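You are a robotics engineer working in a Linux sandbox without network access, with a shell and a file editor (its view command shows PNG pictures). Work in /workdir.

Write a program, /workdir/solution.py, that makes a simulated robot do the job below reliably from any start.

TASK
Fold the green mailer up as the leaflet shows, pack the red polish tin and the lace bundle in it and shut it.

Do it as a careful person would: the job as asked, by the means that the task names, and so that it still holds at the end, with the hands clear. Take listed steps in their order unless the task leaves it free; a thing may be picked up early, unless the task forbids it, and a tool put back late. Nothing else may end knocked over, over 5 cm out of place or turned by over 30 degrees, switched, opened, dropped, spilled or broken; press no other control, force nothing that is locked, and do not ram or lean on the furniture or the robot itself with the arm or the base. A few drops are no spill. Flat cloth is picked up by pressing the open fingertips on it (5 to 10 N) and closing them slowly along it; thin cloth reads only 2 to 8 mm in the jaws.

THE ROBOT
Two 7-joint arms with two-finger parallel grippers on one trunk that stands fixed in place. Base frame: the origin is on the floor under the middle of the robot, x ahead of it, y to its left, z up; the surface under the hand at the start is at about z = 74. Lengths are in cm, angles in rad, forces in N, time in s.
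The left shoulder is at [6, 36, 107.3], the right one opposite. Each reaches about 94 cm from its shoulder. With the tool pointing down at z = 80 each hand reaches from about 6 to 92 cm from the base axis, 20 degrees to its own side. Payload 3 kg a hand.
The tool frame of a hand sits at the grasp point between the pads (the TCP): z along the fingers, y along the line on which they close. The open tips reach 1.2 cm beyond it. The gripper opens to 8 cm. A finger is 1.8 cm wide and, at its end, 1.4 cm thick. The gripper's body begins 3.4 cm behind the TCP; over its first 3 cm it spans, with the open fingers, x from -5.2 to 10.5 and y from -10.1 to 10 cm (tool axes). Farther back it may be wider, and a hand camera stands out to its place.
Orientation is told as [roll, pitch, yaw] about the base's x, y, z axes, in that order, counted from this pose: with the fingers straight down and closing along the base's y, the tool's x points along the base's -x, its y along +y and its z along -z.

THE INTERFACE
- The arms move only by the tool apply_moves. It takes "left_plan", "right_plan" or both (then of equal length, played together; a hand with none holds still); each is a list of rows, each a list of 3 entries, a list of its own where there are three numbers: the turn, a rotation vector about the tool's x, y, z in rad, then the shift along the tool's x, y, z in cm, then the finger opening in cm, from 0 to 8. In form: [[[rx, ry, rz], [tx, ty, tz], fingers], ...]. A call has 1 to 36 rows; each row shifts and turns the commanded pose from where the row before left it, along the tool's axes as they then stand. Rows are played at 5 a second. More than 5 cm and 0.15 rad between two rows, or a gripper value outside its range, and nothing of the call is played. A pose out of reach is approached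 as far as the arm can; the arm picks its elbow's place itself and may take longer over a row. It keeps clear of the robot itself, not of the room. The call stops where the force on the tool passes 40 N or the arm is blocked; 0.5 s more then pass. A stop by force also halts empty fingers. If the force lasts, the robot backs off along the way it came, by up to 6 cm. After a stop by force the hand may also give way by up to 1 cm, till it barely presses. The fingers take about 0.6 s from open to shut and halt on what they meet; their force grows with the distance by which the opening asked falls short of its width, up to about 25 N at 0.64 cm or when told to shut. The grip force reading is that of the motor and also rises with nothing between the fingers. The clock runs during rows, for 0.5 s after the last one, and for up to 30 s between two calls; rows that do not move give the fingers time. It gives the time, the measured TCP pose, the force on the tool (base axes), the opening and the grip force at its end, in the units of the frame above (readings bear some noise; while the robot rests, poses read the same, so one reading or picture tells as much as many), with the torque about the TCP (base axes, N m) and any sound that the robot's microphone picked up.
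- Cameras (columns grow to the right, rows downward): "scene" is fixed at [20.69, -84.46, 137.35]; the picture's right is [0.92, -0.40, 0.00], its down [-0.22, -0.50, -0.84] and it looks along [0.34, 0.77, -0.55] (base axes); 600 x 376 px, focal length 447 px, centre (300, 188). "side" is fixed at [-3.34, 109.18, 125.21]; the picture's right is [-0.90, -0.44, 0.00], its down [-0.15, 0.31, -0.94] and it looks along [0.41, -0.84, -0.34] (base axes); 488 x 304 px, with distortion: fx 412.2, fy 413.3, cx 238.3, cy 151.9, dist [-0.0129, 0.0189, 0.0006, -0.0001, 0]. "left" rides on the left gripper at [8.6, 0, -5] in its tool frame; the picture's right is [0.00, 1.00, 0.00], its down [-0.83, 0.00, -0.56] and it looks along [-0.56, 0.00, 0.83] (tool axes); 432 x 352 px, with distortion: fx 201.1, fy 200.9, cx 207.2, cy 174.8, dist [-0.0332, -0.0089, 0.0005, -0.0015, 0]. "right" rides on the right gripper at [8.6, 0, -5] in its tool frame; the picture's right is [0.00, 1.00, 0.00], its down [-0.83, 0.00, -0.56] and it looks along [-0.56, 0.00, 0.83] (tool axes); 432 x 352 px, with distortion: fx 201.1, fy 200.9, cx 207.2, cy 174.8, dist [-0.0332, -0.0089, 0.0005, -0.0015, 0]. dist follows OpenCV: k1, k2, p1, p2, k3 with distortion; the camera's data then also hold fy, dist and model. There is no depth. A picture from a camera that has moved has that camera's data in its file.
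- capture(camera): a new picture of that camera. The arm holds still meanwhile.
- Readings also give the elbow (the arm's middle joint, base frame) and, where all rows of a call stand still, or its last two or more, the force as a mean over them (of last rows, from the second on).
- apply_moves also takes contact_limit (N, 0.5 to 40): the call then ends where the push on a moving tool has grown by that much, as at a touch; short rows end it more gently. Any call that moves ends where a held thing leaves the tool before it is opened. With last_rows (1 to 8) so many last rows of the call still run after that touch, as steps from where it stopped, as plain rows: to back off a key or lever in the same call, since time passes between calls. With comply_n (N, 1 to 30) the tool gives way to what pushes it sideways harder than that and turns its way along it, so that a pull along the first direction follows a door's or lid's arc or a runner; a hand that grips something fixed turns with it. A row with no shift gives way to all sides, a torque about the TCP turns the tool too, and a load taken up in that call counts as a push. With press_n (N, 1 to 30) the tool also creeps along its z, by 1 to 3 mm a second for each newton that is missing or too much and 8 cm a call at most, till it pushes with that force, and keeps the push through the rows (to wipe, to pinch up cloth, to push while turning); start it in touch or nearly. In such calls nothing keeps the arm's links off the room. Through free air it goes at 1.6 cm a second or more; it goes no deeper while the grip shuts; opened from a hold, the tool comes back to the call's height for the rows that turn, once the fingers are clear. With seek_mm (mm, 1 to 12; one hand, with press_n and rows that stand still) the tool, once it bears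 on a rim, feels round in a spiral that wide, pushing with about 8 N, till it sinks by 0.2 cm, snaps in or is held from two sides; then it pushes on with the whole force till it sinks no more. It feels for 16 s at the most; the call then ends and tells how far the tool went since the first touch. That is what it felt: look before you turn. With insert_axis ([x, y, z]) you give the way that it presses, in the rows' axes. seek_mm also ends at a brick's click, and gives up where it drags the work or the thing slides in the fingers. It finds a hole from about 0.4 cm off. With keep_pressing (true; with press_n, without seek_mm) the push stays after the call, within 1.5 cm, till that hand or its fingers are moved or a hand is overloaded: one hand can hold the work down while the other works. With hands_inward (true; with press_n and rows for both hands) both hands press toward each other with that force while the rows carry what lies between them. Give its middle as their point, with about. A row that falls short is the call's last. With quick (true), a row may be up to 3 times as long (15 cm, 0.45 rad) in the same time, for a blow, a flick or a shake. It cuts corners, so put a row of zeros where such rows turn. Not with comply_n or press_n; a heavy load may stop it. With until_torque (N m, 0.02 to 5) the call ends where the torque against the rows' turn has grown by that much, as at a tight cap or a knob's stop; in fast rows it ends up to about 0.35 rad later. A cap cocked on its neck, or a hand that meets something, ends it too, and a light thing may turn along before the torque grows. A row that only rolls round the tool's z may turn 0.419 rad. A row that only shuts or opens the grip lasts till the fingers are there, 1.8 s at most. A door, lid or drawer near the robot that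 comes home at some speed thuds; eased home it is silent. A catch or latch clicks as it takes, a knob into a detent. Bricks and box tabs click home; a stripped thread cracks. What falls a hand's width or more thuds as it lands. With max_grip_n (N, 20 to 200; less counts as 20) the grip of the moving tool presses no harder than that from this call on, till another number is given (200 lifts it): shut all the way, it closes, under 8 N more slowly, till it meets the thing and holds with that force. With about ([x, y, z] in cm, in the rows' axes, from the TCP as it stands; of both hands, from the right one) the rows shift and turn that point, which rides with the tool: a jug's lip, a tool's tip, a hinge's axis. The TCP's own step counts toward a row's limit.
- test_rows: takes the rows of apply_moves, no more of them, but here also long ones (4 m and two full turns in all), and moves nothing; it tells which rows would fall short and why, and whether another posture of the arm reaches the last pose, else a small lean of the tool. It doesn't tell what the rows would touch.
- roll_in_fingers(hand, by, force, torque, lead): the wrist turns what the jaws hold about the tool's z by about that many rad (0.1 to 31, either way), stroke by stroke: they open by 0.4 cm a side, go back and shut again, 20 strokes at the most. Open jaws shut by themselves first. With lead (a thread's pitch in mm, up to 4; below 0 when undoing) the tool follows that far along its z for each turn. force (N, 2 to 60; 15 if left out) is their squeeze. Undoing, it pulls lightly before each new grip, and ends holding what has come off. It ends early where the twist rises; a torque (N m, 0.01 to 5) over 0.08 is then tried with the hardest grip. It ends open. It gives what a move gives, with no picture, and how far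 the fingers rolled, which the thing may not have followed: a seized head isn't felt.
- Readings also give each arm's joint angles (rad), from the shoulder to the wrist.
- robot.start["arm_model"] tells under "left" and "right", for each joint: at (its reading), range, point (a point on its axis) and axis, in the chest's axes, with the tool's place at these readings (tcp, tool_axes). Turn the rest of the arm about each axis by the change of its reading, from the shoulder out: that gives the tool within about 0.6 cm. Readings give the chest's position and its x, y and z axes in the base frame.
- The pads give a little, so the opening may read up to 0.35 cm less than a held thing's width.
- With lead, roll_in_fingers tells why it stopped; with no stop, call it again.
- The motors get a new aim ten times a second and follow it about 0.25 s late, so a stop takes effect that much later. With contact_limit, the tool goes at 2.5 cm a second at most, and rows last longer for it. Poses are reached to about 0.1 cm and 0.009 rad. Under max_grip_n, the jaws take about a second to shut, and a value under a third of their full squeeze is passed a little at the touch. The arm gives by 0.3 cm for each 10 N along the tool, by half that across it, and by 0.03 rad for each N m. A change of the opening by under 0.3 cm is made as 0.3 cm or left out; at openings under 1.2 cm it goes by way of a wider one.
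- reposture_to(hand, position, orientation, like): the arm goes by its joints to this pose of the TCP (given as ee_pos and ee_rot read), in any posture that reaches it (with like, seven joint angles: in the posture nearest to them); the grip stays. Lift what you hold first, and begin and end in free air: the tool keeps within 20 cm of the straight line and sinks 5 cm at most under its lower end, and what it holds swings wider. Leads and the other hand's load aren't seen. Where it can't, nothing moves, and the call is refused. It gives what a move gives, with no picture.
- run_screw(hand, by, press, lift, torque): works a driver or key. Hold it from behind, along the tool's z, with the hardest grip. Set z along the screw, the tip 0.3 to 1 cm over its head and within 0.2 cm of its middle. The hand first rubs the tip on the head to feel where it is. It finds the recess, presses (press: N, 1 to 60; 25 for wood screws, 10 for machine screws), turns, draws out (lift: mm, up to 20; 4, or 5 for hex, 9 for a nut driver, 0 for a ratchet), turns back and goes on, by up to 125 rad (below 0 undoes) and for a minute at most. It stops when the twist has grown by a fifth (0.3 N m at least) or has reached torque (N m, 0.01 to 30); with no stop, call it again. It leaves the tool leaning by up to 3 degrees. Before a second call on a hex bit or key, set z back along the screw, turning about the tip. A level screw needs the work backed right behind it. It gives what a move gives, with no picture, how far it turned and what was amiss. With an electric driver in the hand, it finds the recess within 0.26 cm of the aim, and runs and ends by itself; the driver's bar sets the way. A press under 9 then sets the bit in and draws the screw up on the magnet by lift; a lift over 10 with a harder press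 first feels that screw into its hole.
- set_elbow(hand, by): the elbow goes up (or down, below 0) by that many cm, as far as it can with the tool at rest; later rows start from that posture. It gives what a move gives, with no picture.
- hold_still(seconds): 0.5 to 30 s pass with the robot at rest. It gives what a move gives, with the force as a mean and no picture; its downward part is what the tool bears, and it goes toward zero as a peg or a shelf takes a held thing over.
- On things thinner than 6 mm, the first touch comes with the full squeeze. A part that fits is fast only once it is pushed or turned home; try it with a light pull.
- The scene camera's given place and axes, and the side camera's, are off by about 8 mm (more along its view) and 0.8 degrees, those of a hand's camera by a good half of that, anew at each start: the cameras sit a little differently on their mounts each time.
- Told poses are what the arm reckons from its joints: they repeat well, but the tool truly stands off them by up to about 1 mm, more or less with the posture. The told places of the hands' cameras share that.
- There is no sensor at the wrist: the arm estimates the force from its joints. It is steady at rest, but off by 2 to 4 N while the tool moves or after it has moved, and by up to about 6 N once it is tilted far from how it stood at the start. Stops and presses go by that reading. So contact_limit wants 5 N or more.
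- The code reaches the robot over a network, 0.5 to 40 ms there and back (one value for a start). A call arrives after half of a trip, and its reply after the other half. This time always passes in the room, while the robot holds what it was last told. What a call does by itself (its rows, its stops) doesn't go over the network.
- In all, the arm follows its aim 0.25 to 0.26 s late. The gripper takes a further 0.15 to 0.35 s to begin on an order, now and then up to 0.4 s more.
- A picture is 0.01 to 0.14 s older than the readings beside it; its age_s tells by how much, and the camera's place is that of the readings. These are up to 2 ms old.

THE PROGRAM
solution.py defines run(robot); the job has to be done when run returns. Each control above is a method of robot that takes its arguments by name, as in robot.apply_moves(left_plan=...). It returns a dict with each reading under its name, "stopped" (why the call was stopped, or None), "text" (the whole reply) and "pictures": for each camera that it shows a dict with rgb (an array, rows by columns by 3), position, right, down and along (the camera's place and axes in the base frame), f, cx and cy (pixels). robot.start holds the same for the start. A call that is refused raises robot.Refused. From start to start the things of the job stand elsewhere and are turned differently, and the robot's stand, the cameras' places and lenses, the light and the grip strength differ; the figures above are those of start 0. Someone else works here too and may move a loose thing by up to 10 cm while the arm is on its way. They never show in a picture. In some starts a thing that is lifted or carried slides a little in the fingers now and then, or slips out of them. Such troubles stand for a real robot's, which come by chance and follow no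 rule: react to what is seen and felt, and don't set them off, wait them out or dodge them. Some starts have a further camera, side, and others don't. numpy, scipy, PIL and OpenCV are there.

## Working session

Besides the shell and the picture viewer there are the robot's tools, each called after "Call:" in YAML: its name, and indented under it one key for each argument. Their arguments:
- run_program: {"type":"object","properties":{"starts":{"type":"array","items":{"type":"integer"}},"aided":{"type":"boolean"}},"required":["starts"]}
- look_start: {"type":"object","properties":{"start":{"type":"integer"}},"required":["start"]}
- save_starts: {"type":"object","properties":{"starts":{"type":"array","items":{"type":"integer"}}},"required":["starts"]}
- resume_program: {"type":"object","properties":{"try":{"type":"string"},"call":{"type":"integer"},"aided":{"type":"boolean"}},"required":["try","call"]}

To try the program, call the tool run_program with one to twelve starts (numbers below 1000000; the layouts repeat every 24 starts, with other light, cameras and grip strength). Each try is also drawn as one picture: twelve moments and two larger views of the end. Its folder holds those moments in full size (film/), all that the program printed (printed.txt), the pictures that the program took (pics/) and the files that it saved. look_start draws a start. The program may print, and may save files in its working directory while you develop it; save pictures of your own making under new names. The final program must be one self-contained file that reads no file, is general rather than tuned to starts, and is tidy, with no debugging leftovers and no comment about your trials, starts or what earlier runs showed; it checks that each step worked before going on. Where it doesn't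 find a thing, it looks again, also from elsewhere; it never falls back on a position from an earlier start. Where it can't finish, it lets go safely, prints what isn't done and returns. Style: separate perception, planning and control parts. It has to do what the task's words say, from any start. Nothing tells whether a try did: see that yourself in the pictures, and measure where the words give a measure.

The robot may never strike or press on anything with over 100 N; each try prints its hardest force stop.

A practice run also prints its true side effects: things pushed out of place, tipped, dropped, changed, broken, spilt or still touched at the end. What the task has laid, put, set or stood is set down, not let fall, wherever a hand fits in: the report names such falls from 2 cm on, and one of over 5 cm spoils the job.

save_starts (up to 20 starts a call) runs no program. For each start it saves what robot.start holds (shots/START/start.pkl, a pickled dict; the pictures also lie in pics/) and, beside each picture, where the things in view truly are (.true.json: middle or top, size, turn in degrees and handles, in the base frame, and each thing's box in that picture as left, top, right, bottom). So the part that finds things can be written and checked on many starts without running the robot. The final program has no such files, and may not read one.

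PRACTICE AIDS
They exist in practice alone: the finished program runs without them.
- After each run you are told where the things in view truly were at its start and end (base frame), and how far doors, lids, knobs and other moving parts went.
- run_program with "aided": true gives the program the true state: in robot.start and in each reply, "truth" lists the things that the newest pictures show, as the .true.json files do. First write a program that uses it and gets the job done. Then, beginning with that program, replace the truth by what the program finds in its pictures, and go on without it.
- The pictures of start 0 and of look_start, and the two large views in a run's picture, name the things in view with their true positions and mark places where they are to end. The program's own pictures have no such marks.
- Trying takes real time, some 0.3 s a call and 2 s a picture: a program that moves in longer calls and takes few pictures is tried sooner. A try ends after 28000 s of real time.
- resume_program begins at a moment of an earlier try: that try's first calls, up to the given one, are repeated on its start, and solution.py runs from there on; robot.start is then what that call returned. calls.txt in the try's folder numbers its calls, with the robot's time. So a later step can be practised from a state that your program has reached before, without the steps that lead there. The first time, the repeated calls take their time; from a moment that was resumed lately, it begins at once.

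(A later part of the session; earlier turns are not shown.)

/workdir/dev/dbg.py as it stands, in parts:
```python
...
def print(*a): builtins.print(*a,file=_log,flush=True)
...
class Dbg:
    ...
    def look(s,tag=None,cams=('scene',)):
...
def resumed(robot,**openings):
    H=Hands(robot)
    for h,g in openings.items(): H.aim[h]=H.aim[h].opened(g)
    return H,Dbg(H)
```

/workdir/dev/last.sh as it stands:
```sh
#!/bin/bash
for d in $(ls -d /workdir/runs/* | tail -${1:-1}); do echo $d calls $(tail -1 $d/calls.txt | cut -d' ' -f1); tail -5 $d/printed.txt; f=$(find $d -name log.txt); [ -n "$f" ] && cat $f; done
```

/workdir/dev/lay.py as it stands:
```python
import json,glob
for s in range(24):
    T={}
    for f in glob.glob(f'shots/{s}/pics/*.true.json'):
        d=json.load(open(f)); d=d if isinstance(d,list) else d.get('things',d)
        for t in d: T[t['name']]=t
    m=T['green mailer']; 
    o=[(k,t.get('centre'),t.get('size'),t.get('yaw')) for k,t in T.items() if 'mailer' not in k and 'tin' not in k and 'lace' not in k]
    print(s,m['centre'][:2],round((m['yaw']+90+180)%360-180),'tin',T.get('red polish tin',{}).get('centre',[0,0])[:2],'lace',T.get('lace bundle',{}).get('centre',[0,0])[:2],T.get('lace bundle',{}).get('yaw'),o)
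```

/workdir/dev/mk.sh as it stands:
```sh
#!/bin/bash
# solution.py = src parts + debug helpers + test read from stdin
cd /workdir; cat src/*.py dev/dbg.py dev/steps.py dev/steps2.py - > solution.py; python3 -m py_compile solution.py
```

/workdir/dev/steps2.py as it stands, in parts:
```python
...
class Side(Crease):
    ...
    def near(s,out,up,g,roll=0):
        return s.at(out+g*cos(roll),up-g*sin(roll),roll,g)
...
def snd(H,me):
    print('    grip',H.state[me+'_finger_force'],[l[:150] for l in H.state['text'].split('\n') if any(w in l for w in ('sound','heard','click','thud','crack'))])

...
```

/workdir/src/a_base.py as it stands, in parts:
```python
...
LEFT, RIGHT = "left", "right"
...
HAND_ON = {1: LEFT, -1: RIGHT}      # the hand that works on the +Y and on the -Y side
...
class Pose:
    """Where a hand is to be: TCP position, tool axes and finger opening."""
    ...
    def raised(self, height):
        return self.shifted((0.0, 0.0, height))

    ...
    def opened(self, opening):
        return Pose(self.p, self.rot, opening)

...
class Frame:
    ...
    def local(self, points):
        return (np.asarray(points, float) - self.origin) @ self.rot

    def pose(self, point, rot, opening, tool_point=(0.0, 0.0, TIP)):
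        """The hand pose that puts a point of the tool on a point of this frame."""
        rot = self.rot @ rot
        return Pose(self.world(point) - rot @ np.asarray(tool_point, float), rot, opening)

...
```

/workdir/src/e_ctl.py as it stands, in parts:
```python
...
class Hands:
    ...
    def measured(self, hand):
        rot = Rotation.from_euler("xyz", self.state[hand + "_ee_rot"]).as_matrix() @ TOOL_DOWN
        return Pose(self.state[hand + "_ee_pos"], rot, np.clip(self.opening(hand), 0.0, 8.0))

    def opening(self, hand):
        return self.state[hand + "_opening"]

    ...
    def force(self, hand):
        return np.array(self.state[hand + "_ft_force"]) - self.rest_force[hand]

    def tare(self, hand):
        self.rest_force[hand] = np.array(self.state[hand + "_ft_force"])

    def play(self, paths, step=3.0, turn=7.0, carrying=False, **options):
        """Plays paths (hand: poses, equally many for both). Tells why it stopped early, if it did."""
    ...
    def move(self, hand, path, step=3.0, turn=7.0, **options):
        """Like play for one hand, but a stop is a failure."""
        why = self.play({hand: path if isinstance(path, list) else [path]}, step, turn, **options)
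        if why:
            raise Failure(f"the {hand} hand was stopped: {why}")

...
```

```bash
cd /workdir; dev/last.sh | cut -c1-220; ls runs/064_start13/pics | tail -40 | tr '\n' ' '; python3 dev/lay.py
```

```text
/workdir/runs/064_start13 calls 517
side | bw=90 fw=90 liw=91 low=90 lwt=88 rbe=80 rfe=83 riw=8 row=2 rwt=6 | 52.0 10.0 z74.2 yaw0 tilt0 | L[0 0 1]/0.29 R[-1  1 -1]/0.00 t381
   fly right 0.21 0.09 [-1.75  1.37  1.95  2.44 -0.65  1.21  0.67]
propped | bw=90 fw=90 liw=91 low=90 lwt=88 rbe=80 rfe=83 riw=12 row=4 rwt=9 | 52.0 10.0 z74.2 yaw0 tilt0 | L[-1  2  2]/0.29 R[ 0 -1  2]/7.99 t395
pinched | bw=90 fw=90 liw=91 low=90 lwt=88 rbe=80 rfe=83 riw=28 row=7 rwt=18 | 52.0 9.9 z74.2 yaw0 tilt1 | L[ 1 -2  1]/0.29 R[-2  4  2]/0.29 t397
prefold | bw=90 fw=90 liw=91 low=90 lwt=88 rbe=80 rfe=83 riw=89 rwt=17 | 52.0 10.1 z74.2 yaw0 tilt0 | L[ 2  0 -2]/0.29 R[1 1 6]/0.29 t400
lifted | bw=88 fw=90 liw=91 low=90 lwt=88 rbe=89 rfe=89 riw=19 row=87 rwt=5 | 52.0 10.0 z74.4 yaw0 tilt1 | L[0 2 2]/0.29 R[ 1 -2  1]/0.29 t403
opened | bw=88 fw=90 liw=91 low=90 lwt=88 rbe=87 rfe=88 riw=59 row=64 rwt=14 | 52.2 10.3 z74.6 yaw1 tilt3 | L[-1 11  3]/0.29 R[  2 -15   8]/4.97 t404
bent | bw=88 fw=90 liw=91 low=90 lwt=88 rbe=88 rfe=88 riw=78 row=71 rwt=20 | 52.0 10.1 z74.2 yaw0 tilt0 | L[0 2 0]/0.29 R[ 2 -1  4]/4.97 t407
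closed | bw=88 fw=90 liw=91 low=90 lwt=88 rbe=88 rfe=88 riw=79 row=71 rwt=20 | 52.0 10.1 z74.2 yaw0 tilt0 | L[0 2 0]/0.29 R[0 0 3]/0.00 t409
level | bw=88 fw=90 liw=91 low=90 lwt=88 rbe=87 rfe=88 riw=83 row=64 rwt=21 | 52.0 10.1 z74.2 yaw0 tilt0 | L[1 1 0]/0.29 R[ 0 -1  2]/0.00 t410
wide | bw=88 fw=90 lbe=90 liw=91 low=90 lwt=88 rbe=87 rfe=88 riw=84 row=64 rwt=20 | 52.0 10.1 z74.2 yaw0 tilt0 | L[ 2  1 -1]/0.29 R[ 0 -1  2]/6.98 t413
astride | bw=88 fw=90 lbe=90 liw=91 low=90 lwt=88 rbe=89 rfe=89 riw=68 row=83 rwt=17 | 52.0 10.1 z74.2 yaw0 tilt0 | L[ 1  1 -1]/0.29 R[ 1 -2  2]/3.85 t415
roll | bw=88 fw=90 lbe=90 liw=91 low=90 lwt=88 rbe=89 rfe=89 riw=73 row=89 rwt=19 | 52.0 10.1 z74.2 yaw0 tilt0 | L[ 1  1 -1]/0.29 R[ 0 -1  4]/3.82 t416
roll | bw=88 fw=90 lbe=90 liw=91 low=90 lwt=88 rbe=90 rfe=90 riw=87 row=90 rwt=23 | 52.0 10.1 z74.2 yaw0 tilt0 | L[ 0  2 -1]/0.29 R[ 0 -1  4]/3.82 t417
roll | bw=88 fw=90 lbe=90 liw=91 low=90 lwt=88 rbe=89 rfe=89 riw=106 row=89 rwt=24 | 52.0 10.1 z74.2 yaw0 tilt0 | L[ 0  1 -1]/0.29 R[ 0 -2  3]/3.53 t418
roll | bw=88 fw=90 lbe=90 liw=91 low=90 lwt=88 rbe=89 rfe=89 riw=121 row=89 rwt=24 | 52.0 10.1 z74.2 yaw0 tilt0 | L[ 0  2 -1]/0.29 R[ 2 -1  4]/3.06 t420
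roll | bw=88 fw=90 lbe=90 liw=91 low=90 lwt=88 rbe=90 rfe=90 riw=135 row=90 rwt=23 | 52.0 10.1 z74.2 yaw0 tilt0 | L[0 2 0]/0.29 R[1 0 3]/2.23 t421
roll | bw=88 fw=90 lbe=90 liw=91 low=90 lwt=88 rbe=90 rfe=90 riw=133 row=90 rwt=29 | 51.9 10.0 z74.2 yaw0 tilt0 | L[ 1 -1  0]/0.29 R[0 3 2]/1.94 t422
    grip 2.5 []
0 | bw=88 fw=90 lbe=90 liw=91 low=90 lwt=88 rbe=90 rfe=90 riw=133 row=90 rwt=28 | 51.9 10.0 z74.1 yaw0 tilt0 | L[1 0 0]/0.29 R[ 1 -1  5]/2.09 t425
    grip 2.6 []
1 | bw=88 fw=90 lbe=90 liw=91 low=90 lwt=88 rbe=90 rfe=90 riw=132 row=90 rwt=30 | 51.9 10.0 z74.1 yaw0 tilt0 | L[ 1  0 -1]/0.29 R[ 1 -2  8]/2.09 t426
    grip 2.3 []
2 | bw=88 fw=90 lbe=90 liw=91 low=90 lwt=88 rbe=90 rfe=90 riw=131 row=90 rwt=31 | 51.9 10.0 z74.1 yaw0 tilt0 | L[ 2  0 -1]/0.29 R[-2 -5 19]/2.09 t428
    grip 1.9 []
3 | bw=88 fw=90 lbe=90 liw=91 low=90 lwt=88 rbe=90 rfe=90 riw=131 row=90 rwt=32 | 51.9 10.0 z74.1 yaw0 tilt0 | L[ 2  0 -1]/0.29 R[-3 -7 24]/2.09 t429
    grip 3.3 []
4 | bw=88 fw=90 lbe=90 liw=91 low=90 lwt=88 rbe=90 rfe=90 riw=129 row=90 rwt=34 | 51.9 10.0 z74.2 yaw0 tilt0 | L[ 2  1 -1]/0.29 R[-3 -7 26]/2.09 t430
eased | bw=88 fw=90 lbe=90 liw=91 low=90 lwt=88 rbe=90 rfe=90 riw=131 row=90 rwt=32 | 51.9 10.0 z74.2 yaw0 tilt0 | L[ 2 -1  1]/0.29 R[ 2 -2  0]/2.02 t431
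    grip 14.8 []
shut | bw=89 fw=90 lbe=90 liw=91 low=90 lwt=88 rbe=90 rfe=90 riw=123 row=90 rwt=55 | 51.9 10.0 z74.2 yaw0 tilt0 | L[-1  1  1]/0.29 R[ 2 -2  1]/0.94 t434
    grip 21.3 []
0 | bw=89 fw=90 lbe=90 liw=91 low=90 lwt=88 rbe=90 rfe=90 riw=121 row=90 rwt=58 | 52.0 10.1 z74.2 yaw0 tilt0 | L[-1  2  0]/0.29 R[-2 -2  4]/0.90 t435
    grip 20.8 []
1 | bw=89 fw=90 lbe=90 liw=91 low=90 lwt=88 rbe=90 rfe=90 riw=120 row=90 rwt=59 | 52.0 10.1 z74.2 yaw0 tilt0 | L[-1  3 -1]/0.29 R[-4 -5 14]/0.90 t436
    grip 21.0 []
2 | bw=89 fw=90 lbe=90 liw=91 low=90 lwt=88 rbe=90 rfe=90 riw=120 row=90 rwt=60 | 51.9 10.1 z74.2 yaw0 tilt0 | L[ 0  3 -1]/0.29 R[-7 -8 23]/0.90 t438
    grip 21.2 []
3 | bw=89 fw=90 lbe=90 liw=91 low=90 lwt=88 rbe=90 rfe=90 riw=119 row=90 rwt=60 | 51.9 10.1 z74.2 yaw0 tilt0 | L[-1  3 -1]/0.29 R[-3 -6 25]/0.90 t439
    grip 20.8 []
4 | bw=89 fw=90 lbe=90 liw=91 low=90 lwt=88 rbe=90 rfe=90 riw=119 row=90 rwt=60 | 51.9 10.1 z74.2 yaw0 tilt0 | L[ 0  3 -1]/0.29 R[-4 -7 27]/0.90 t440
    grip 21.0 []
5 | bw=89 fw=90 lbe=90 liw=91 low=90 lwt=88 rbe=90 rfe=90 riw=119 row=90 rwt=61 | 51.9 10.1 z74.2 yaw0 tilt0 | L[ 0  4 -1]/0.29 R[-4 -8 30]/0.90 t441
loose | bw=89 fw=90 lbe=90 liw=91 low=90 lwt=88 rbe=90 rfe=90 riw=110 row=90 rwt=56 | 51.9 10.1 z74.2 yaw0 tilt0 | L[-1  3  0]/0.29 R[-1 -2  4]/3.02 t444
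    grip 0.1 []
0 | bw=89 fw=90 lbe=90 liw=91 low=90 lwt=88 rbe=90 rfe=90 riw=99 row=90 rwt=66 | 51.9 10.1 z74.2 yaw0 tilt0 | L[-2  4  0]/0.29 R[-1 -2 11]/3.02 t445
    grip 0.7 []
1 | bw=89 fw=90 lbe=90 liw=91 low=90 lwt=88 rbe=90 rfe=90 riw=82 row=90 rwt=83 | 51.9 10.1 z74.2 yaw0 tilt0 | L[-1  3  0]/0.29 R[-2 -1 16]/3.02 t446
    grip 0.1 []
2 | bw=89 fw=90 lbe=90 liw=91 low=90 lwt=88 rbe=90 rfe=90 riw=82 row=90 rwt=84 | 51.9 10.1 z74.1 yaw0 tilt0 | L[ 0  3 -1]/0.29 R[-3 -4 23]/3.02 t448
    grip 0.1 []
3 | bw=89 fw=90 lbe=90 liw=91 low=90 lwt=88 rbe=90 rfe=90 riw=82 row=90 rwt=83 | 51.9 10.1 z74.1 yaw0 tilt0 | L[ 1  3 -2]/0.29 R[-4 -5 26]/2.99 t449
    grip 0.1 []
4 | bw=89 fw=90 lbe=90 liw=91 low=90 lwt=88 rbe=90 rfe=90 riw=82 row=90 rwt=84 | 51.9 10.1 z74.1 yaw0 tilt0 | L[ 0  3 -1]/0.29 R[-4 -6 28]/2.99 t450
seated | bw=89 fw=90 lbe=90 liw=91 low=90 lwt=88 rbe=90 rfe=90 riw=82 row=90 rwt=84 | 51.9 10.1 z74.1 yaw0 tilt0 | L[ 0  3 -1]/0.29 R[-4 -6 28]/2.99 t450
eased | bw=89 fw=90 lbe=90 liw=91 low=90 lwt=88 rbe=88 rfe=89 riw=76 row=78 rwt=45 | 52.0 10.1 z74.2 yaw0 tilt0 | L[ 0  2 -1]/0.29 R[-1 -1  0]/3.02 t451
538_scene.json 538_scene.png 539_right.json 539_right.png 541_scene.json 541_scene.png 542_right.json 542_right.png 545_scene.json 545_scene.png 546_right.json 546_right.png 548_scene.json 548_scene.png 549_right.json 549_right.png 551_scene.json 551_scene.png 552_right.json 552_right.png 554_scene.json 554_scene.png 555_right.json 555_right.png 557_scene.json 557_scene.png 558_right.json 558_right.png 560_scene.json 560_scene.png 561_right.json 561_right.png 562_scene.json 562_scene.png 563_right.json 563_right.png 565_scene.json 565_scene.png 566_right.json 566_right.png 0 [45.2, 10.8] 18 tin [51.6, 37.5] lace [63.2, -5.1] -134.0 []
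1 [36.1, 15.2] -11 tin [46.0, 44.6] lace [31.0, -27.7] -114.0 []
2 [37.9, -9.0] 20 tin [40.4, 20.0] lace [43.0, -40.1] -10.0 [('leaflet', [72.3, -36.6, 87.3], [42.0, 19.3, 26.5], -109.0)]
3 [48.9, 0.7] -15 tin [37.0, 31.4] lace [39.7, -38.5] 166.0 [('leaflet', [76.3, -37.6, 87.3], [42.0, 19.3, 26.5], -89.0)]
4 [58.8, 7.1] 21 tin [69.5, 38.4] lace [57.2, -29.5] -106.0 [('leaflet', [93.4, -29.8, 87.3], [42.0, 19.3, 26.5], -100.0)]
5 [41.1, -2.9] -26 tin [60.8, 14.4] lace [43.9, -31.8] 168.0 []
6 [60.2, 6.4] -17 tin [39.2, 31.8] lace [63.4, -25.1] -164.0 []
7 [51.4, -6.1] -16 tin [32.7, 30.9] lace [31.3, -23.5] -19.0 [('leaflet', [72.3, -48.1, 87.3], [42.0, 19.3, 26.5], -106.0)]
8 [36.2, 13.1] 1 tin [54.9, 34.0] lace [46.4, -27.3] -149.0 [('leaflet', [72.3, -35.2, 87.3], [42.0, 19.3, 26.5], -88.0)]
9 [56.8, -2.3] -71 tin [35.7, 28.0] lace [46.5, -35.4] -51.0 []
10 [41.2, -2.3] 7 tin [48.1, 31.0] lace [47.3, -33.5] 84.0 [('leaflet', [69.8, -42.1, 87.3], [42.0, 19.3, 26.5], -92.0)]
11 [62.7, 10.0] -95 tin [46.9, 38.6] lace [63.5, -34.2] 172.0 [('leaflet', [86.5, -22.2, 87.3], [42.0, 19.3, 26.5], -96.0)]
12 [40.9, -5.8] -33 tin [49.5, 28.5] lace [40.7, -33.5] 159.0 []
13 [51.3, 9.3] 7 tin [58.0, 37.8] lace [46.5, -24.9] -71.0 [('leaflet', [84.8, -32.5, 87.3], [42.0, 19.3, 26.5], -77.0)]
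14 [51.5, 13.9] -18 tin [43.6, 38.0] lace [58.6, -27.9] -2.0 []
15 [60.6, -3.2] 42 tin [54.9, 27.0] lace [55.6, -26.7] -2.0 [('leaflet', [87.8, -40.8, 87.3], [42.0, 19.3, 26.5], -94.0)]
16 [44.8, 4.0] -15 tin [38.6, 31.1] lace [30.0, -27.7] -136.0 [('leaflet', [65.7, -38.3, 87.3], [42.0, 19.3, 26.5], -72.0)]
17 [58.5, 4.9] 66 tin [36.1, 23.4] lace [62.3, -19.7] -25.0 [('leaflet', [80.7, -39.3, 87.3], [42.0, 19.3, 26.5], -86.0)]
18 [43.8, -13.4] -8 tin [66.3, 5.8] lace [37.0, -40.6] 150.0 []
19 [45.0, -11.1] 121 tin [44.2, 27.6] lace [53.5, -33.6] -28.0 [('leaflet', [79.2, -45.0, 87.3], [42.0, 19.3, 26.5], -108.0)]
20 [52.4, -9.2] 119 tin [65.8, 25.8] lace [55.7, -30.8] 176.0 []
21 [55.3, 9.7] 153 tin [62.4, 41.3] lace [36.3, -34.9] 18.0 [('leaflet', [74.1, -35.2, 87.3], [42.0, 19.3, 26.5], -81.0)]
22 [54.4, 1.3] 7 tin [65.2, 25.1] lace [53.3, -37.0] -75.0 []
23 [45.3, 2.1] 115 tin [38.9, 41.0] lace [40.7, -28.3] -73.0 []
```

View /workdir/start0/pics/000_scene.png

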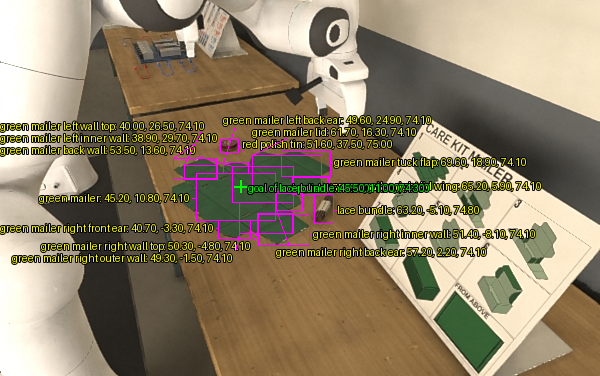

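```bash
cd /workdir; dev/mk.sh <<'E'
@guarded
def run(robot):
    H,D=resumed(robot,left=0,right=3); me=RIGHT; cams=('scene',me)
    M=D.look('start',cams); C=Side(M,-1,-1)
    print(M.local(H.aim[me].p), M.local(C.near(-.8,2.2,.92).p))
    N=lambda z,g=0: C.near(-.8,z,.92).opened(g)
    H.move(me,N(2.15,3),.2); D.look('eased',cams)
    for g in (2.4,2,1.6,1.2,0,0): H.move(me,[N(2.15,g)]*4); snd(H,me); D.look(g,cams)
    for i in range(5):
        if H.force(me)[2]>28: break
        H.play({me:[H.aim[me].raised(-.15)]},.1); snd(H,me); D.look(i,cams)
    H.move(me,N(2.3),.3); H.move(me,[N(2.3,3)]*4); D.look('loose',cams); H.move(me,[H.aim[me].raised(6)],1); D.look('up',cams)
E
```

```text
(no output)
```

Call:
resume_program:
  try: "064_start13"
  call: 512
  aided: true

```text
start 13: the program ran to its end; ended at 468 s after 36 calls; force stops 0; side effects: wm box front is still touched; wm box right inner is still touched; picture: runs/065_start13/film.png
truly, at the start (base frame, cm): green mailer middle [51.3, 9.3, 74.1], turned -83.0 degrees; red polish tin middle [58.0, 37.8, 75.0], turned -47.0 degrees; green mailer inside top [51.7, 9.4, 74.3], turned -83.0 degrees; lace bundle middle [46.5, -24.9, 74.8], turned -71.0 degrees; green mailer right back ear middle [61.3, -1.5, 74.1], turned to 0.0 degrees (shut 90.0, open 0.0); green mailer right inner wall middle [53.7, -10.4, 74.1], turned to 0.0 degrees (shut 90.0, open 0.0); green mailer right wall top middle [53.3, -7.0, 74.1], turned to 0.0 degrees (shut 90.0, open 0.0); green mailer right lid wing middle [70.0, 0.5, 74.1], turned to 0.0 degrees (shut 90.0, open 0.0); green mailer right outer wall middle [52.8, -3.6, 74.1], turned to -0.0 degrees (shut 90.0, open 0.0); green mailer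 left inner wall middle [48.8, 29.1, 74.1], turned to 0.0 degrees (shut 90.0, open 0.0); green mailer left wall top middle [49.2, 25.7, 74.1], turned to 0.0 degrees (shut 90.0, open 0.0); green mailer left back ear middle [58.4, 22.3, 74.1], turned to 0.0 degrees (shut 90.0, open 0.0); green mailer left outer wall middle [49.7, 22.2, 74.1], turned to -0.0 degrees (shut 90.0, open 0.0); leaflet middle [84.8, -32.5, 87.3], turned -77.0 degrees; green mailer left lid wing middle [67.3, 22.4, 74.1], turned to 0.0 degrees (shut 90.0, open 0.0); green mailer right front ear middle [44.1, -3.6, 74.1], turned to -0.0 degrees (shut 90.0, open 0.0)
truly, at the end (base frame, cm): green mailer middle [52.0, 10.1, 74.2], turned -90.0 degrees; green mailer inside top [52.4, 10.1, 74.3], turned -90.0 degrees; lace bundle middle [46.5, -24.9, 74.8], turned -71.0 degrees; green mailer right inner wall middle [52.0, -0.2, 80.4], turned to 73.3 degrees (shut 90.0, open 0.0); green mailer right wall top middle [52.0, -3.4, 79.6], turned to 44.5 degrees (shut 90.0, open 0.0); green mailer right front ear middle [48.8, 0.5, 77.2], turned to 86.9 degrees (shut 90.0, open 0.0); green mailer right outer wall middle [52.0, -1.6, 76.7], turned to 54.2 degrees (shut 90.0, open 0.0); green mailer left inner wall middle [52.0, 19.2, 77.4], turned to 91.1 degrees (shut 90.0, open 0.0); green mailer left outer wall middle [52.0, 20.0, 77.3], turned to 89.6 degrees (shut 90.0, open 0.0); green mailer left wall top middle [52.0, 19.6, 80.5], turned to 88.3 degrees (shut 90.0, open 0.0); green mailer right back ear middle [55.2, 0.4, 77.2], turned to 86.0 degrees (shut 90.0, open 0.0); green mailer front wall middle [46.3, 10.1, 77.3], turned to 89.9 degrees (shut 90.0, open 0.0); green mailer right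 lid wing middle [57.8, -0.9, 86.0], turned to 0.5 degrees (shut 90.0, open 0.0); green mailer left back ear middle [55.2, 19.6, 77.2], turned to 89.5 degrees (shut 90.0, open 0.0); green mailer lid middle [57.8, 10.1, 86.0], turned to 0.8 degrees (shut 90.0, open 0.0); green mailer back wall middle [57.7, 10.1, 77.3], turned to 88.7 degrees (shut 90.0, open 0.0)
truly, parts that move: green mailer right back ear turns from 90 (shut) to 0 (open) degrees: 0 at the start, 0 to 90.1 on the way, 86 at the end; green mailer right inner wall turns from 90 (shut) to 0 (open) degrees: 0 at the start, 0 to 134.8 on the way, 73.3 at the end; green mailer right wall top turns from 90 (shut) to 0 (open) degrees: 0 at the start, 0 to 85.4 on the way, 44.5 at the end; green mailer right lid wing turns from 90 (shut) to 0 (open) degrees: 0 at the start, 0 to 0.5 on the way, 0.5 at the end; green mailer right outer wall turns from 90 (shut) to 0 (open) degrees: -0 at the start, -0 to 90.5 on the way, 54.2 at the end; green mailer left inner wall turns from 90 (shut) to 0 (open) degrees: 0 at the start, 0 to 91.1 on the way, 91.1 at the end; green mailer left wall top turns from 90 (shut) to 0 (open) degrees: 0 at the start, 0 to 88.3 on the way, 88.3 at the end; green mailer left back ear turns from 90 (shut) to 0 (open) degrees: 0 at the start, 0 to 89.5 on the way, 89.5 at the end
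```

```bash
cd /workdir; dev/last.sh | cut -c1-220
```

```text
/workdir/runs/065_start13 calls 548
start | bw=89 fw=90 lbe=90 liw=91 low=90 lwt=88 rbe=90 rfe=90 riw=82 row=90 rwt=84 | 51.9 10.1 z74.1 yaw0 tilt0 | L[ 0  3 -1]/0.29 R[-3 -5 27]/2.99 t450
[-0.78 -9.31  3.25] [-1.   -9.49  3.4 ]
eased | bw=89 fw=90 lbe=90 liw=91 low=90 lwt=88 rbe=90 rfe=90 riw=80 row=90 rwt=85 | 51.9 10.1 z74.1 yaw0 tilt0 | L[-1  3 -1]/0.29 R[ 3  1 24]/3.10 t451
    grip 4.9 []
2.4 | bw=89 fw=90 lbe=90 liw=91 low=90 lwt=88 rbe=90 rfe=90 riw=84 row=90 rwt=82 | 51.9 10.1 z74.1 yaw0 tilt0 | L[-2  2 -1]/0.29 R[ 3  5 22]/2.66 t452
    grip 6.9 []
2 | bw=89 fw=90 lbe=90 liw=91 low=90 lwt=88 rbe=90 rfe=90 riw=86 row=90 rwt=81 | 51.9 10.1 z74.1 yaw0 tilt0 | L[-2  1 -1]/0.29 R[ 4  8 21]/2.30 t455
    grip 5.7 []
1.6 | bw=89 fw=90 lbe=90 liw=91 low=90 lwt=88 rbe=90 rfe=90 riw=88 row=89 rwt=80 | 51.9 10.0 z74.1 yaw0 tilt0 | L[-2  1  0]/0.29 R[ 3  6 24]/1.87 t456
    grip 21.0 []
1.2 | bw=89 fw=90 lbe=90 liw=91 low=90 lwt=88 rbe=89 rfe=90 riw=89 row=89 rwt=80 | 51.9 10.0 z74.1 yaw0 tilt0 | L[-1  0 -2]/0.29 R[ 3  5 24]/1.80 t458
    grip 20.9 []
0 | bw=89 fw=90 lbe=90 liw=91 low=90 lwt=88 rbe=89 rfe=90 riw=90 row=89 rwt=79 | 51.9 10.0 z74.1 yaw0 tilt0 | L[-1  0 -1]/0.29 R[ 2  4 25]/1.76 t459
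    grip 21.3 []
0 | bw=89 fw=90 lbe=90 liw=91 low=90 lwt=88 rbe=89 rfe=90 riw=91 row=89 rwt=79 | 51.9 10.0 z74.1 yaw0 tilt0 | L[-1  0  0]/0.29 R[ 2  6 24]/1.76 t460
    grip 21.0 []
0 | bw=89 fw=90 lbe=90 liw=91 low=90 lwt=88 rbe=89 rfe=90 riw=91 row=89 rwt=78 | 51.9 10.0 z74.1 yaw0 tilt0 | L[-1  0 -2]/0.29 R[-2  3 26]/1.76 t461
    grip 20.7 []
1 | bw=89 fw=90 lbe=90 liw=91 low=90 lwt=88 rbe=89 rfe=90 riw=91 row=89 rwt=78 | 51.9 10.0 z74.1 yaw0 tilt0 | L[-1  0 -1]/0.29 R[-2  2 31]/1.73 t462
loose | bw=89 fw=90 lbe=90 liw=91 low=90 lwt=88 rbe=89 rfe=89 riw=100 row=89 rwt=65 | 52.0 10.1 z74.1 yaw0 tilt0 | L[0 0 0]/0.29 R[-1  2  0]/3.02 t466
up | bw=89 fw=90 lbe=90 liw=91 low=90 lwt=88 rbe=86 rfe=87 riw=73 row=54 rwt=44 | 52.0 10.1 z74.2 yaw0 tilt0 | L[ 0  1 -1]/0.29 R[0 0 0]/3.02 t468
```

```bash
cd /workdir; grep -n "" runs/065_start13/calls.txt | sed -n '513,548p' | tr '\n' ';' | cut -c1-1200; dev/mk.sh <<'E'
@guarded
def run(robot):
    H,D=resumed(robot,left=0,right=3); me=RIGHT; cams=('scene',)
    M=D.look('start',cams); C=Side(M,-1,-1)
    N=lambda z,g=0: C.near(-.8,z,.92).opened(g)
    H.move(me,[N(2.15,2),N(2.15,2)]+[N(2.15,0)]*5,.2); snd(H,me); D.look('shut',cams)
    for i in range(8):
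        H.move(me,[H.aim[me].raised(.1)]*3,.1); snd(H,me); D.look(i,cams)
        if H.opening(me)<1.05: break
    H.move(me,[H.aim[me].raised(-.15)],.1); snd(H,me); D.look('down',cams)
    H.move(me,[H.aim[me].opened(1.6)]*4); snd(H,me); D.look('loose',cams)
    for i in range(6):
        if H.force(me)[2]>28: break
        H.play({me:[H.aim[me].raised(-.15)]},.1); snd(H,me); D.look(i,cams)
    H.move(me,[H.aim[me].opened(3)]*4); H.move(me,[H.aim[me].raised(6)],1); D.look('up',cams)
E
```

```text
513:513 449.7 s capture;514:514 449.7 s capture;515:515 450.6 s apply_moves;516:516 450.6 s capture;517:517 450.6 s capture;518:518 452.3 s apply_moves;519:519 452.3 s capture;520:520 452.3 s capture;521:521 454.6 s apply_moves;522:522 454.6 s capture;523:523 454.6 s capture;524:524 456.1 s apply_moves;525:525 456.1 s capture;526:526 456.1 s capture;527:527 457.8 s apply_moves;528:528 457.8 s capture;529:529 457.8 s capture;530:530 459.1 s apply_moves;531:531 459.1 s capture;532:532 459.2 s capture;533:533 460.5 s apply_moves;534:534 460.5 s capture;535:535 460.5 s capture;536:536 461.4 s apply_moves;537:537 461.4 s capture;538:538 461.4 s capture;539:539 462.3 s apply_moves;540:540 462.3 s capture;541:541 462.4 s capture;542:542 463.3 s apply_moves;543:543 466.0 s apply_moves;544:544 466.0 s capture;545:545 466.1 s capture;546:546 467.8 s apply_moves;547:547 467.8 s capture;548:548 467.8 s capture;
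```

Call:
resume_program:
  try: "064_start13"
  call: 512
  aided: true

```text
start 13: the program ran to its end; ended at 473 s after 36 calls; force stops 0; side effects: wm box front is still touched; wm box right roll is still touched; picture: runs/066_start13/film.png
truly, at the start (base frame, cm): green mailer middle [51.3, 9.3, 74.1], turned -83.0 degrees; red polish tin middle [58.0, 37.8, 75.0], turned -47.0 degrees; green mailer inside top [51.7, 9.4, 74.3], turned -83.0 degrees; lace bundle middle [46.5, -24.9, 74.8], turned -71.0 degrees; green mailer right back ear middle [61.3, -1.5, 74.1], turned to 0.0 degrees (shut 90.0, open 0.0); green mailer right inner wall middle [53.7, -10.4, 74.1], turned to 0.0 degrees (shut 90.0, open 0.0); green mailer right wall top middle [53.3, -7.0, 74.1], turned to 0.0 degrees (shut 90.0, open 0.0); green mailer right lid wing middle [70.0, 0.5, 74.1], turned to 0.0 degrees (shut 90.0, open 0.0); green mailer right outer wall middle [52.8, -3.6, 74.1], turned to -0.0 degrees (shut 90.0, open 0.0); green mailer left inner wall middle [48.8, 29.1, 74.1], turned to 0.0 degrees (shut 90.0, open 0.0); green mailer left wall top middle [49.2, 25.7, 74.1], turned to 0.0 degrees (shut 90.0, open 0.0); green mailer left back ear middle [58.4, 22.3, 74.1], turned to 0.0 degrees (shut 90.0, open 0.0); green mailer left outer wall middle [49.7, 22.2, 74.1], turned to -0.0 degrees (shut 90.0, open 0.0); leaflet middle [84.8, -32.5, 87.3], turned -77.0 degrees; green mailer left lid wing middle [67.3, 22.4, 74.1], turned to 0.0 degrees (shut 90.0, open 0.0); green mailer right front ear middle [44.1, -3.6, 74.1], turned to -0.0 degrees (shut 90.0, open 0.0)
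truly, at the end (base frame, cm): green mailer middle [52.0, 10.1, 74.2], turned -90.0 degrees; green mailer inside top [52.4, 10.1, 74.3], turned -90.0 degrees; lace bundle middle [46.5, -24.9, 74.8], turned -71.0 degrees; green mailer right wall top middle [52.0, -1.0, 80.6], turned to 44.3 degrees (shut 90.0, open 0.0); green mailer right inner wall middle [52.0, 2.1, 80.0], turned to 75.7 degrees (shut 90.0, open 0.0); green mailer right outer wall middle [52.0, -0.5, 77.2], turned to 76.0 degrees (shut 90.0, open 0.0); green mailer right front ear middle [48.8, 0.6, 77.2], turned to 88.5 degrees (shut 90.0, open 0.0); green mailer left inner wall middle [52.0, 19.3, 77.4], turned to 91.1 degrees (shut 90.0, open 0.0); green mailer left outer wall middle [52.0, 20.0, 77.3], turned to 89.6 degrees (shut 90.0, open 0.0); green mailer left wall top middle [52.0, 19.6, 80.5], turned to 88.3 degrees (shut 90.0, open 0.0); green mailer front wall middle [46.3, 10.1, 77.3], turned to 89.8 degrees (shut 90.0, open 0.0); green mailer right lid wing middle [57.8, -0.9, 86.0], turned to 0.5 degrees (shut 90.0, open 0.0); green mailer left back ear middle [55.2, 19.6, 77.2], turned to 89.5 degrees (shut 90.0, open 0.0); green mailer lid middle [57.8, 10.1, 85.9], turned to 0.7 degrees (shut 90.0, open 0.0); green mailer back wall middle [57.7, 10.1, 77.3], turned to 88.7 degrees (shut 90.0, open 0.0); green mailer left lid wing middle [57.9, 21.2, 86.0], turned to -1.0 degrees (shut 90.0, open 0.0)
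truly, parts that move: green mailer right back ear turns from 90 (shut) to 0 (open) degrees: 0 at the start, 0 to 0 on the way, 0 at the end; green mailer right inner wall turns from 90 (shut) to 0 (open) degrees: 0 at the start, 0 to 107.7 on the way, 75.7 at the end; green mailer right wall top turns from 90 (shut) to 0 (open) degrees: 0 at the start, 0 to 83.5 on the way, 44.3 at the end; green mailer right lid wing turns from 90 (shut) to 0 (open) degrees: 0 at the start, 0 to 0.5 on the way, 0.5 at the end; green mailer right outer wall turns from 90 (shut) to 0 (open) degrees: -0 at the start, -0 to 90.3 on the way, 76 at the end; green mailer left inner wall turns from 90 (shut) to 0 (open) degrees: 0 at the start, 0 to 91.1 on the way, 91.1 at the end; green mailer left wall top turns from 90 (shut) to 0 (open) degrees: 0 at the start, 0 to 88.3 on the way, 88.3 at the end; green mailer left back ear turns from 90 (shut) to 0 (open) degrees: 0 at the start, 0 to 89.5 on the way, 89.5 at the end
```

```bash
cd /workdir; dev/last.sh | cut -c1-220 | sed 's/bw=89 fw=90 lbe=90 liw=91 low=90 lwt=88//'
```

```text
/workdir/runs/066_start13 calls 548
start |  rfe=90 riw=82 row=90 rwt=84 | 51.9 10.1 z74.1 yaw0 tilt0 | L[ 0  3 -1]/0.29 R[-3 -5 27]/2.99 t450
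    grip 20.8 []
shut |  rfe=90 riw=92 row=89 rwt=78 | 51.9 10.0 z74.1 yaw0 tilt0 | L[-2  0 -1]/0.29 R[ 5  6 24]/1.73 t452
    grip 21.2 []
0 |  rfe=90 riw=93 row=89 rwt=77 | 51.9 10.0 z74.1 yaw0 tilt0 | L[-2  0  0]/0.29 R[ 3  4 23]/1.69 t453
    grip 21.4 []
1 |  rfe=90 riw=94 row=89 rwt=77 | 51.9 10.0 z74.1 yaw0 tilt0 | L[-1  0 -2]/0.29 R[ 3  5 21]/1.66 t454
    grip 21.5 []
2 |  rfe=90 riw=94 row=89 rwt=76 | 51.9 10.0 z74.2 yaw0 tilt0 | L[-1 -3 -2]/0.29 R[ 3  7 16]/1.66 t455
    grip 20.8 []
3 |  rfe=90 riw=96 row=89 rwt=75 | 51.9 10.0 z74.2 yaw0 tilt0 | L[-2 -1 -1]/0.29 R[ 4  7 14]/1.58 t457
    grip 20.8 []
4 |  rfe=90 riw=98 row=89 rwt=74 | 51.9 10.0 z74.2 yaw0 tilt0 | L[-2 -2 -2]/0.29 R[ 3  6 12]/1.55 t458
    grip 21.2 []
5 |  rfe=90 riw=99 row=89 rwt=74 | 51.9 10.0 z74.2 yaw0 tilt0 | L[-2 -2 -1]/0.29 R[ 4  7 10]/1.51 t459
    grip 21.0 []
6 |  rfe=90 riw=100 row=89 rwt=73 | 51.9 10.0 z74.2 yaw0 tilt0 | L[-1 -2 -1]/0.29 R[ 3  7 10]/1.48 t460
    grip 20.9 []
7 |  rfe=90 riw=101 row=89 rwt=72 | 51.9 10.0 z74.2 yaw0 tilt0 | L[ 0 -2 -1]/0.29 R[2 5 9]/1.44 t461
    grip 21.1 []
down |  rfe=90 riw=102 row=90 rwt=72 | 51.9 10.0 z74.2 yaw0 tilt0 | L[-1 -2 -2]/0.29 R[ 4  4 10]/1.40 t462
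    grip 0.0 []
loose |  rfe=90 riw=108 row=90 rwt=66 | 52.0 10.0 z74.2 yaw0 tilt0 | L[1 1 0]/0.29 R[0 2 0]/1.66 t464
    grip 0.3 []
0 |  rfe=90 riw=103 row=90 rwt=71 | 52.0 10.0 z74.2 yaw0 tilt0 | L[1 0 0]/0.29 R[ 2  4 16]/1.62 t465
    grip 0.1 []
1 |  rfe=90 riw=103 row=90 rwt=71 | 52.0 10.0 z74.2 yaw0 tilt0 | L[1 0 0]/0.29 R[ 1  3 18]/1.62 t466
    grip 0.4 []
2 |  rfe=90 riw=103 row=90 rwt=71 | 52.0 10.0 z74.2 yaw0 tilt0 | L[1 0 0]/0.29 R[ 0  1 24]/1.62 t467
    grip 0.0 []
3 |  rfe=90 riw=102 row=90 rwt=72 | 52.0 10.0 z74.2 yaw0 tilt0 | L[ 2  1 -1]/0.29 R[-2  0 26]/1.62 t468
    grip 0.1 []
4 |  rfe=90 riw=102 row=90 rwt=72 | 52.0 10.0 z74.1 yaw0 tilt0 | L[ 1  1 -1]/0.29 R[-3 -2 31]/1.62 t469
up |  rfe=88 riw=76 row=76 rwt=44 | 52.0 10.1 z74.2 yaw0 tilt0 | L[1 2 1]/0.29 R[ 0 -2 -2]/3.06 t473
```

```bash
cd /workdir; grep -E " (42[0-4])\.[0-9] s" runs/064_start13/calls.txt | tr '\n' ';'; cat >> dev/steps2.py <<'E'

def bear(H,me,pose,n,D=None,step=.18):
    sh=H.arm[me].points[1]; rad=pose.p-sh; rad[2]=0; rad/=np.linalg.norm(rad)
    for i in range(14):
        missing=n-H.force(me)[2]
        if missing<2 or 'click' in H.state['text']: break
        m,a=H.measured(me),H.aim[me]; err=pose.p-m.p; err[2]=0; d=min(step,missing/28+.03)
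        ff=.35*d*(H.force(me)[2]>3)
        why=H.play({me:[Pose(a.p+err-ff*rad-(0,0,d),pose.rot@m.rot.T@a.rot,a.opening)]},.15)
        if D: snd(H,me); D.look(i)
        if why: print(why); break
    return 'click' in H.state['text']
def lock2(H,D,s,C):
    me=HAND_ON[s]; N=lambda z,g=0: C.near(-.8,z,.92).opened(g)
    for k in range(3):
        H.move(me,[N(2.6,1.5)]+[N(2.6)]*6,.3); snd(H,me); D.look('shut')
        H.move(me,[N(2.6,.92)]*5); snd(H,me); D.look('light'); H.tare(me)
        if bear(H,me,N(2.6),30,D): break
        H.move(me,[H.aim[me].opened(2)]*3); H.move(me,N(2.6,2),.3)
    H.move(me,[H.aim[me].opened(3)]*4); H.state['text']=''; D.look('loose'); bear(H,me,N(2.6),26); D.look('seated')
    H.move(me,[H.aim[me].raised(6)],1); D.look('eased')
E
dev/mk.sh <<'E'
@guarded
def run(robot):
    H,D=resumed(robot,left=0,right=1.9)
    M=D.look('start'); C=Side(M,-1,-1); lock2(H,D,-1,C)
E
```

```text
448 420.9 s apply_moves;449 420.9 s capture;450 420.9 s capture;451 422.4 s apply_moves;452 422.4 s capture;453 422.4 s capture;454 423.8 s apply_moves;
```

Call:
resume_program:
  try: "064_start13"
  call: 453
  aided: true

```text
start 13: the program ran to its end; ended at 458 s after 54 calls; force stops 0; side effects: wm box front is still touched; picture: runs/067_start13/film.png
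truly, at the start (base frame, cm): green mailer middle [51.3, 9.3, 74.1], turned -83.0 degrees; red polish tin middle [58.0, 37.8, 75.0], turned -47.0 degrees; green mailer inside top [51.7, 9.4, 74.3], turned -83.0 degrees; lace bundle middle [46.5, -24.9, 74.8], turned -71.0 degrees; green mailer right back ear middle [61.3, -1.5, 74.1], turned to 0.0 degrees (shut 90.0, open 0.0); green mailer right inner wall middle [53.7, -10.4, 74.1], turned to 0.0 degrees (shut 90.0, open 0.0); green mailer right wall top middle [53.3, -7.0, 74.1], turned to 0.0 degrees (shut 90.0, open 0.0); green mailer right lid wing middle [70.0, 0.5, 74.1], turned to 0.0 degrees (shut 90.0, open 0.0); green mailer right outer wall middle [52.8, -3.6, 74.1], turned to -0.0 degrees (shut 90.0, open 0.0); green mailer left inner wall middle [48.8, 29.1, 74.1], turned to 0.0 degrees (shut 90.0, open 0.0); green mailer left wall top middle [49.2, 25.7, 74.1], turned to 0.0 degrees (shut 90.0, open 0.0); green mailer left back ear middle [58.4, 22.3, 74.1], turned to 0.0 degrees (shut 90.0, open 0.0); green mailer left outer wall middle [49.7, 22.2, 74.1], turned to -0.0 degrees (shut 90.0, open 0.0); leaflet middle [84.8, -32.5, 87.3], turned -77.0 degrees; green mailer left lid wing middle [67.3, 22.4, 74.1], turned to 0.0 degrees (shut 90.0, open 0.0); green mailer right front ear middle [44.1, -3.6, 74.1], turned to -0.0 degrees (shut 90.0, open 0.0)
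truly, at the end (base frame, cm): green mailer middle [51.9, 10.0, 74.2], turned -90.0 degrees; green mailer inside top [52.3, 10.0, 74.3], turned -90.0 degrees; lace bundle middle [46.5, -24.9, 74.8], turned -71.0 degrees; green mailer right wall top middle [51.9, 0.4, 80.5], turned to 88.9 degrees (shut 90.0, open 0.0); green mailer right inner wall middle [51.9, 0.8, 77.4], turned to 90.5 degrees (shut 90.0, open 0.0); green mailer right outer wall middle [51.9, 0.1, 77.3], turned to 89.6 degrees (shut 90.0, open 0.0); green mailer right front ear middle [48.7, 0.5, 77.2], turned to 89.5 degrees (shut 90.0, open 0.0); green mailer left inner wall middle [52.0, 19.1, 77.4], turned to 91.1 degrees (shut 90.0, open 0.0); green mailer left outer wall middle [52.0, 19.8, 77.3], turned to 89.6 degrees (shut 90.0, open 0.0); green mailer left wall top middle [52.0, 19.5, 80.5], turned to 88.3 degrees (shut 90.0, open 0.0); green mailer right back ear middle [55.1, 0.4, 77.2], turned to 89.5 degrees (shut 90.0, open 0.0); green mailer front wall middle [46.3, 10.0, 77.3], turned to 89.8 degrees (shut 90.0, open 0.0); green mailer right lid wing middle [57.6, -1.1, 86.0], turned to 0.5 degrees (shut 90.0, open 0.0); green mailer lid middle [57.7, 9.9, 86.0], turned to 0.8 degrees (shut 90.0, open 0.0); green mailer back wall middle [57.6, 9.9, 77.3], turned to 89.3 degrees (shut 90.0, open 0.0); green mailer left lid wing middle [57.7, 20.9, 86.0], turned to -1.0 degrees (shut 90.0, open 0.0)
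truly, parts that move: green mailer right back ear turns from 90 (shut) to 0 (open) degrees: 0 at the start, 0 to 90.1 on the way, 89.5 at the end; green mailer right inner wall turns from 90 (shut) to 0 (open) degrees: 0 at the start, 0 to 134.8 on the way, 90.5 at the end; green mailer right wall top turns from 90 (shut) to 0 (open) degrees: 0 at the start, 0 to 90 on the way, 88.9 at the end; green mailer right lid wing turns from 90 (shut) to 0 (open) degrees: 0 at the start, 0 to 0.5 on the way, 0.5 at the end; green mailer right outer wall turns from 90 (shut) to 0 (open) degrees: -0 at the start, -0 to 90.5 on the way, 89.6 at the end; green mailer left inner wall turns from 90 (shut) to 0 (open) degrees: 0 at the start, 0 to 91.1 on the way, 91.1 at the end; green mailer left wall top turns from 90 (shut) to 0 (open) degrees: 0 at the start, 0 to 88.3 on the way, 88.3 at the end; green mailer left back ear turns from 90 (shut) to 0 (open) degrees: 0 at the start, 0 to 89.5 on the way, 89.5 at the end
```

```bash
cd /workdir; cat > dev/l.sh <<'E'
#!/bin/bash
# compact log: drop the angles given as args
pat=$(echo "$@" | tr ' ' '|'); /workdir/dev/last.sh | sed -E "s/ ($pat)=-?[0-9]+//g" | cut -c1-200
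E
chmod +x dev/l.sh; dev/l.sh bw fw lbe liw low lwt rbe rfe
```

```text
/workdir/runs/067_start13 calls 507
start | riw=133 row=90 rwt=29 | 51.9 10.0 z74.2 yaw0 tilt0 | L[ 1 -1  0]/0.29 R[-1  4 -1]/1.94 t422
    grip 15.1 []
shut | riw=124 row=90 rwt=54 | 51.9 9.9 z74.2 yaw0 tilt0 | L[1 0 1]/0.29 R[0 4 0]/0.94 t425
    grip 4.0 []
light | riw=123 row=90 rwt=52 | 51.9 9.9 z74.2 yaw0 tilt0 | L[ 1 -2  0]/0.29 R[ 0  4 -1]/1.12 t426
    grip 3.8 []
0 | riw=122 row=90 rwt=55 | 51.9 9.9 z74.2 yaw0 tilt0 | L[ 1 -2  0]/0.29 R[-1  2  1]/1.04 t427
    grip 2.9 []
1 | riw=122 row=90 rwt=56 | 51.9 9.9 z74.1 yaw0 tilt0 | L[ 1 -1 -1]/0.29 R[1 2 3]/1.01 t428
    grip 2.2 []
2 | riw=120 row=90 rwt=59 | 51.9 10.0 z74.1 yaw0 tilt0 | L[1 3 0]/0.29 R[-1 -4  8]/0.97 t430
    grip 2.1 []
3 | riw=119 row=90 rwt=59 | 51.9 10.0 z74.2 yaw0 tilt0 | L[ 1  2 -1]/0.29 R[ 1 -3  9]/1.01 t431
    grip 2.1 []
4 | riw=119 row=90 rwt=59 | 51.9 10.0 z74.2 yaw0 tilt0 | L[1 2 0]/0.29 R[ 3 -3 14]/1.01 t432
    grip 2.8 []
5 | riw=116 row=90 rwt=63 | 51.9 9.9 z74.2 yaw0 tilt0 | L[1 2 0]/0.29 R[ 4 -1 17]/1.01 t433
    grip 3.3 []
6 | riw=110 row=90 rwt=68 | 51.9 9.9 z74.2 yaw0 tilt0 | L[1 2 0]/0.29 R[ 6 -1 19]/1.04 t434
    grip 3.7 []
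7 | riw=109 row=90 rwt=70 | 51.9 9.9 z74.2 yaw0 tilt0 | L[1 2 0]/0.29 R[ 5 -2 24]/1.08 t435
    grip 3.8 []
8 | riw=109 row=90 rwt=70 | 51.9 9.9 z74.2 yaw0 tilt0 | L[1 2 0]/0.29 R[ 3 -1 26]/1.04 t436
    grip 3.2 []
9 | riw=109 row=90 rwt=70 | 51.9 9.9 z74.2 yaw0 tilt0 | L[1 2 0]/0.29 R[ 2 -2 31]/1.04 t437
    grip 20.9 []
shut | riw=117 row=90 rwt=62 | 51.9 10.0 z74.2 yaw0 tilt0 | L[0 2 0]/0.29 R[ 0 -4  0]/0.90 t443
    grip 2.3 []
light | riw=119 row=90 rwt=60 | 51.9 10.0 z74.2 yaw0 tilt0 | L[-1  3  0]/0.29 R[ 1 -4  0]/0.94 t445
    grip 1.8 []
0 | riw=119 row=90 rwt=60 | 51.9 10.0 z74.2 yaw0 tilt0 | L[-1  3  0]/0.29 R[0 0 3]/0.94 t446
    grip 2.2 []
1 | riw=119 row=90 rwt=60 | 51.9 10.0 z74.2 yaw0 tilt0 | L[-1  2  0]/0.29 R[-2  1  2]/0.94 t447
    grip 2.1 []
2 | riw=116 row=90 rwt=64 | 51.9 10.0 z74.2 yaw0 tilt0 | L[0 2 0]/0.29 R[ 0 -1  5]/0.94 t448
    grip 2.1 []
3 | riw=114 row=90 rwt=65 | 51.9 10.0 z74.2 yaw0 tilt0 | L[-1  3  0]/0.29 R[ 1 -1  7]/0.94 t448
    grip 2.9 []
4 | riw=108 row=90 rwt=72 | 51.9 10.0 z74.2 yaw0 tilt0 | L[0 3 0]/0.29 R[ 1 -2 10]/1.01 t449
    grip 3.0 []
5 | riw=105 row=90 rwt=74 | 51.9 10.0 z74.2 yaw0 tilt0 | L[0 3 0]/0.29 R[ 2 -2 12]/1.01 t450
    grip 3.9 ['heard: click, click']
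6 | riw=99 row=90 rwt=80 | 51.9 10.0 z74.2 yaw0 tilt0 | L[-1  3  0]/0.29 R[ 3 -1 16]/1.01 t451
loose | riw=100 row=90 rwt=79 | 51.9 10.0 z74.2 yaw0 tilt0 | L[-1  2  0]/0.29 R[-2 -1  0]/2.95 t453
seated | riw=90 row=90 rwt=90 | 51.9 10.0 z74.2 yaw0 tilt0 | L[0 2 0]/0.29 R[ 0  2 25]/2.95 t456
eased | riw=90 row=90 rwt=89 | 51.9 10.0 z74.2 yaw0 tilt0 | L[-1  2  1]/0.29 R[-1  0 -1]/2.95 t458
```

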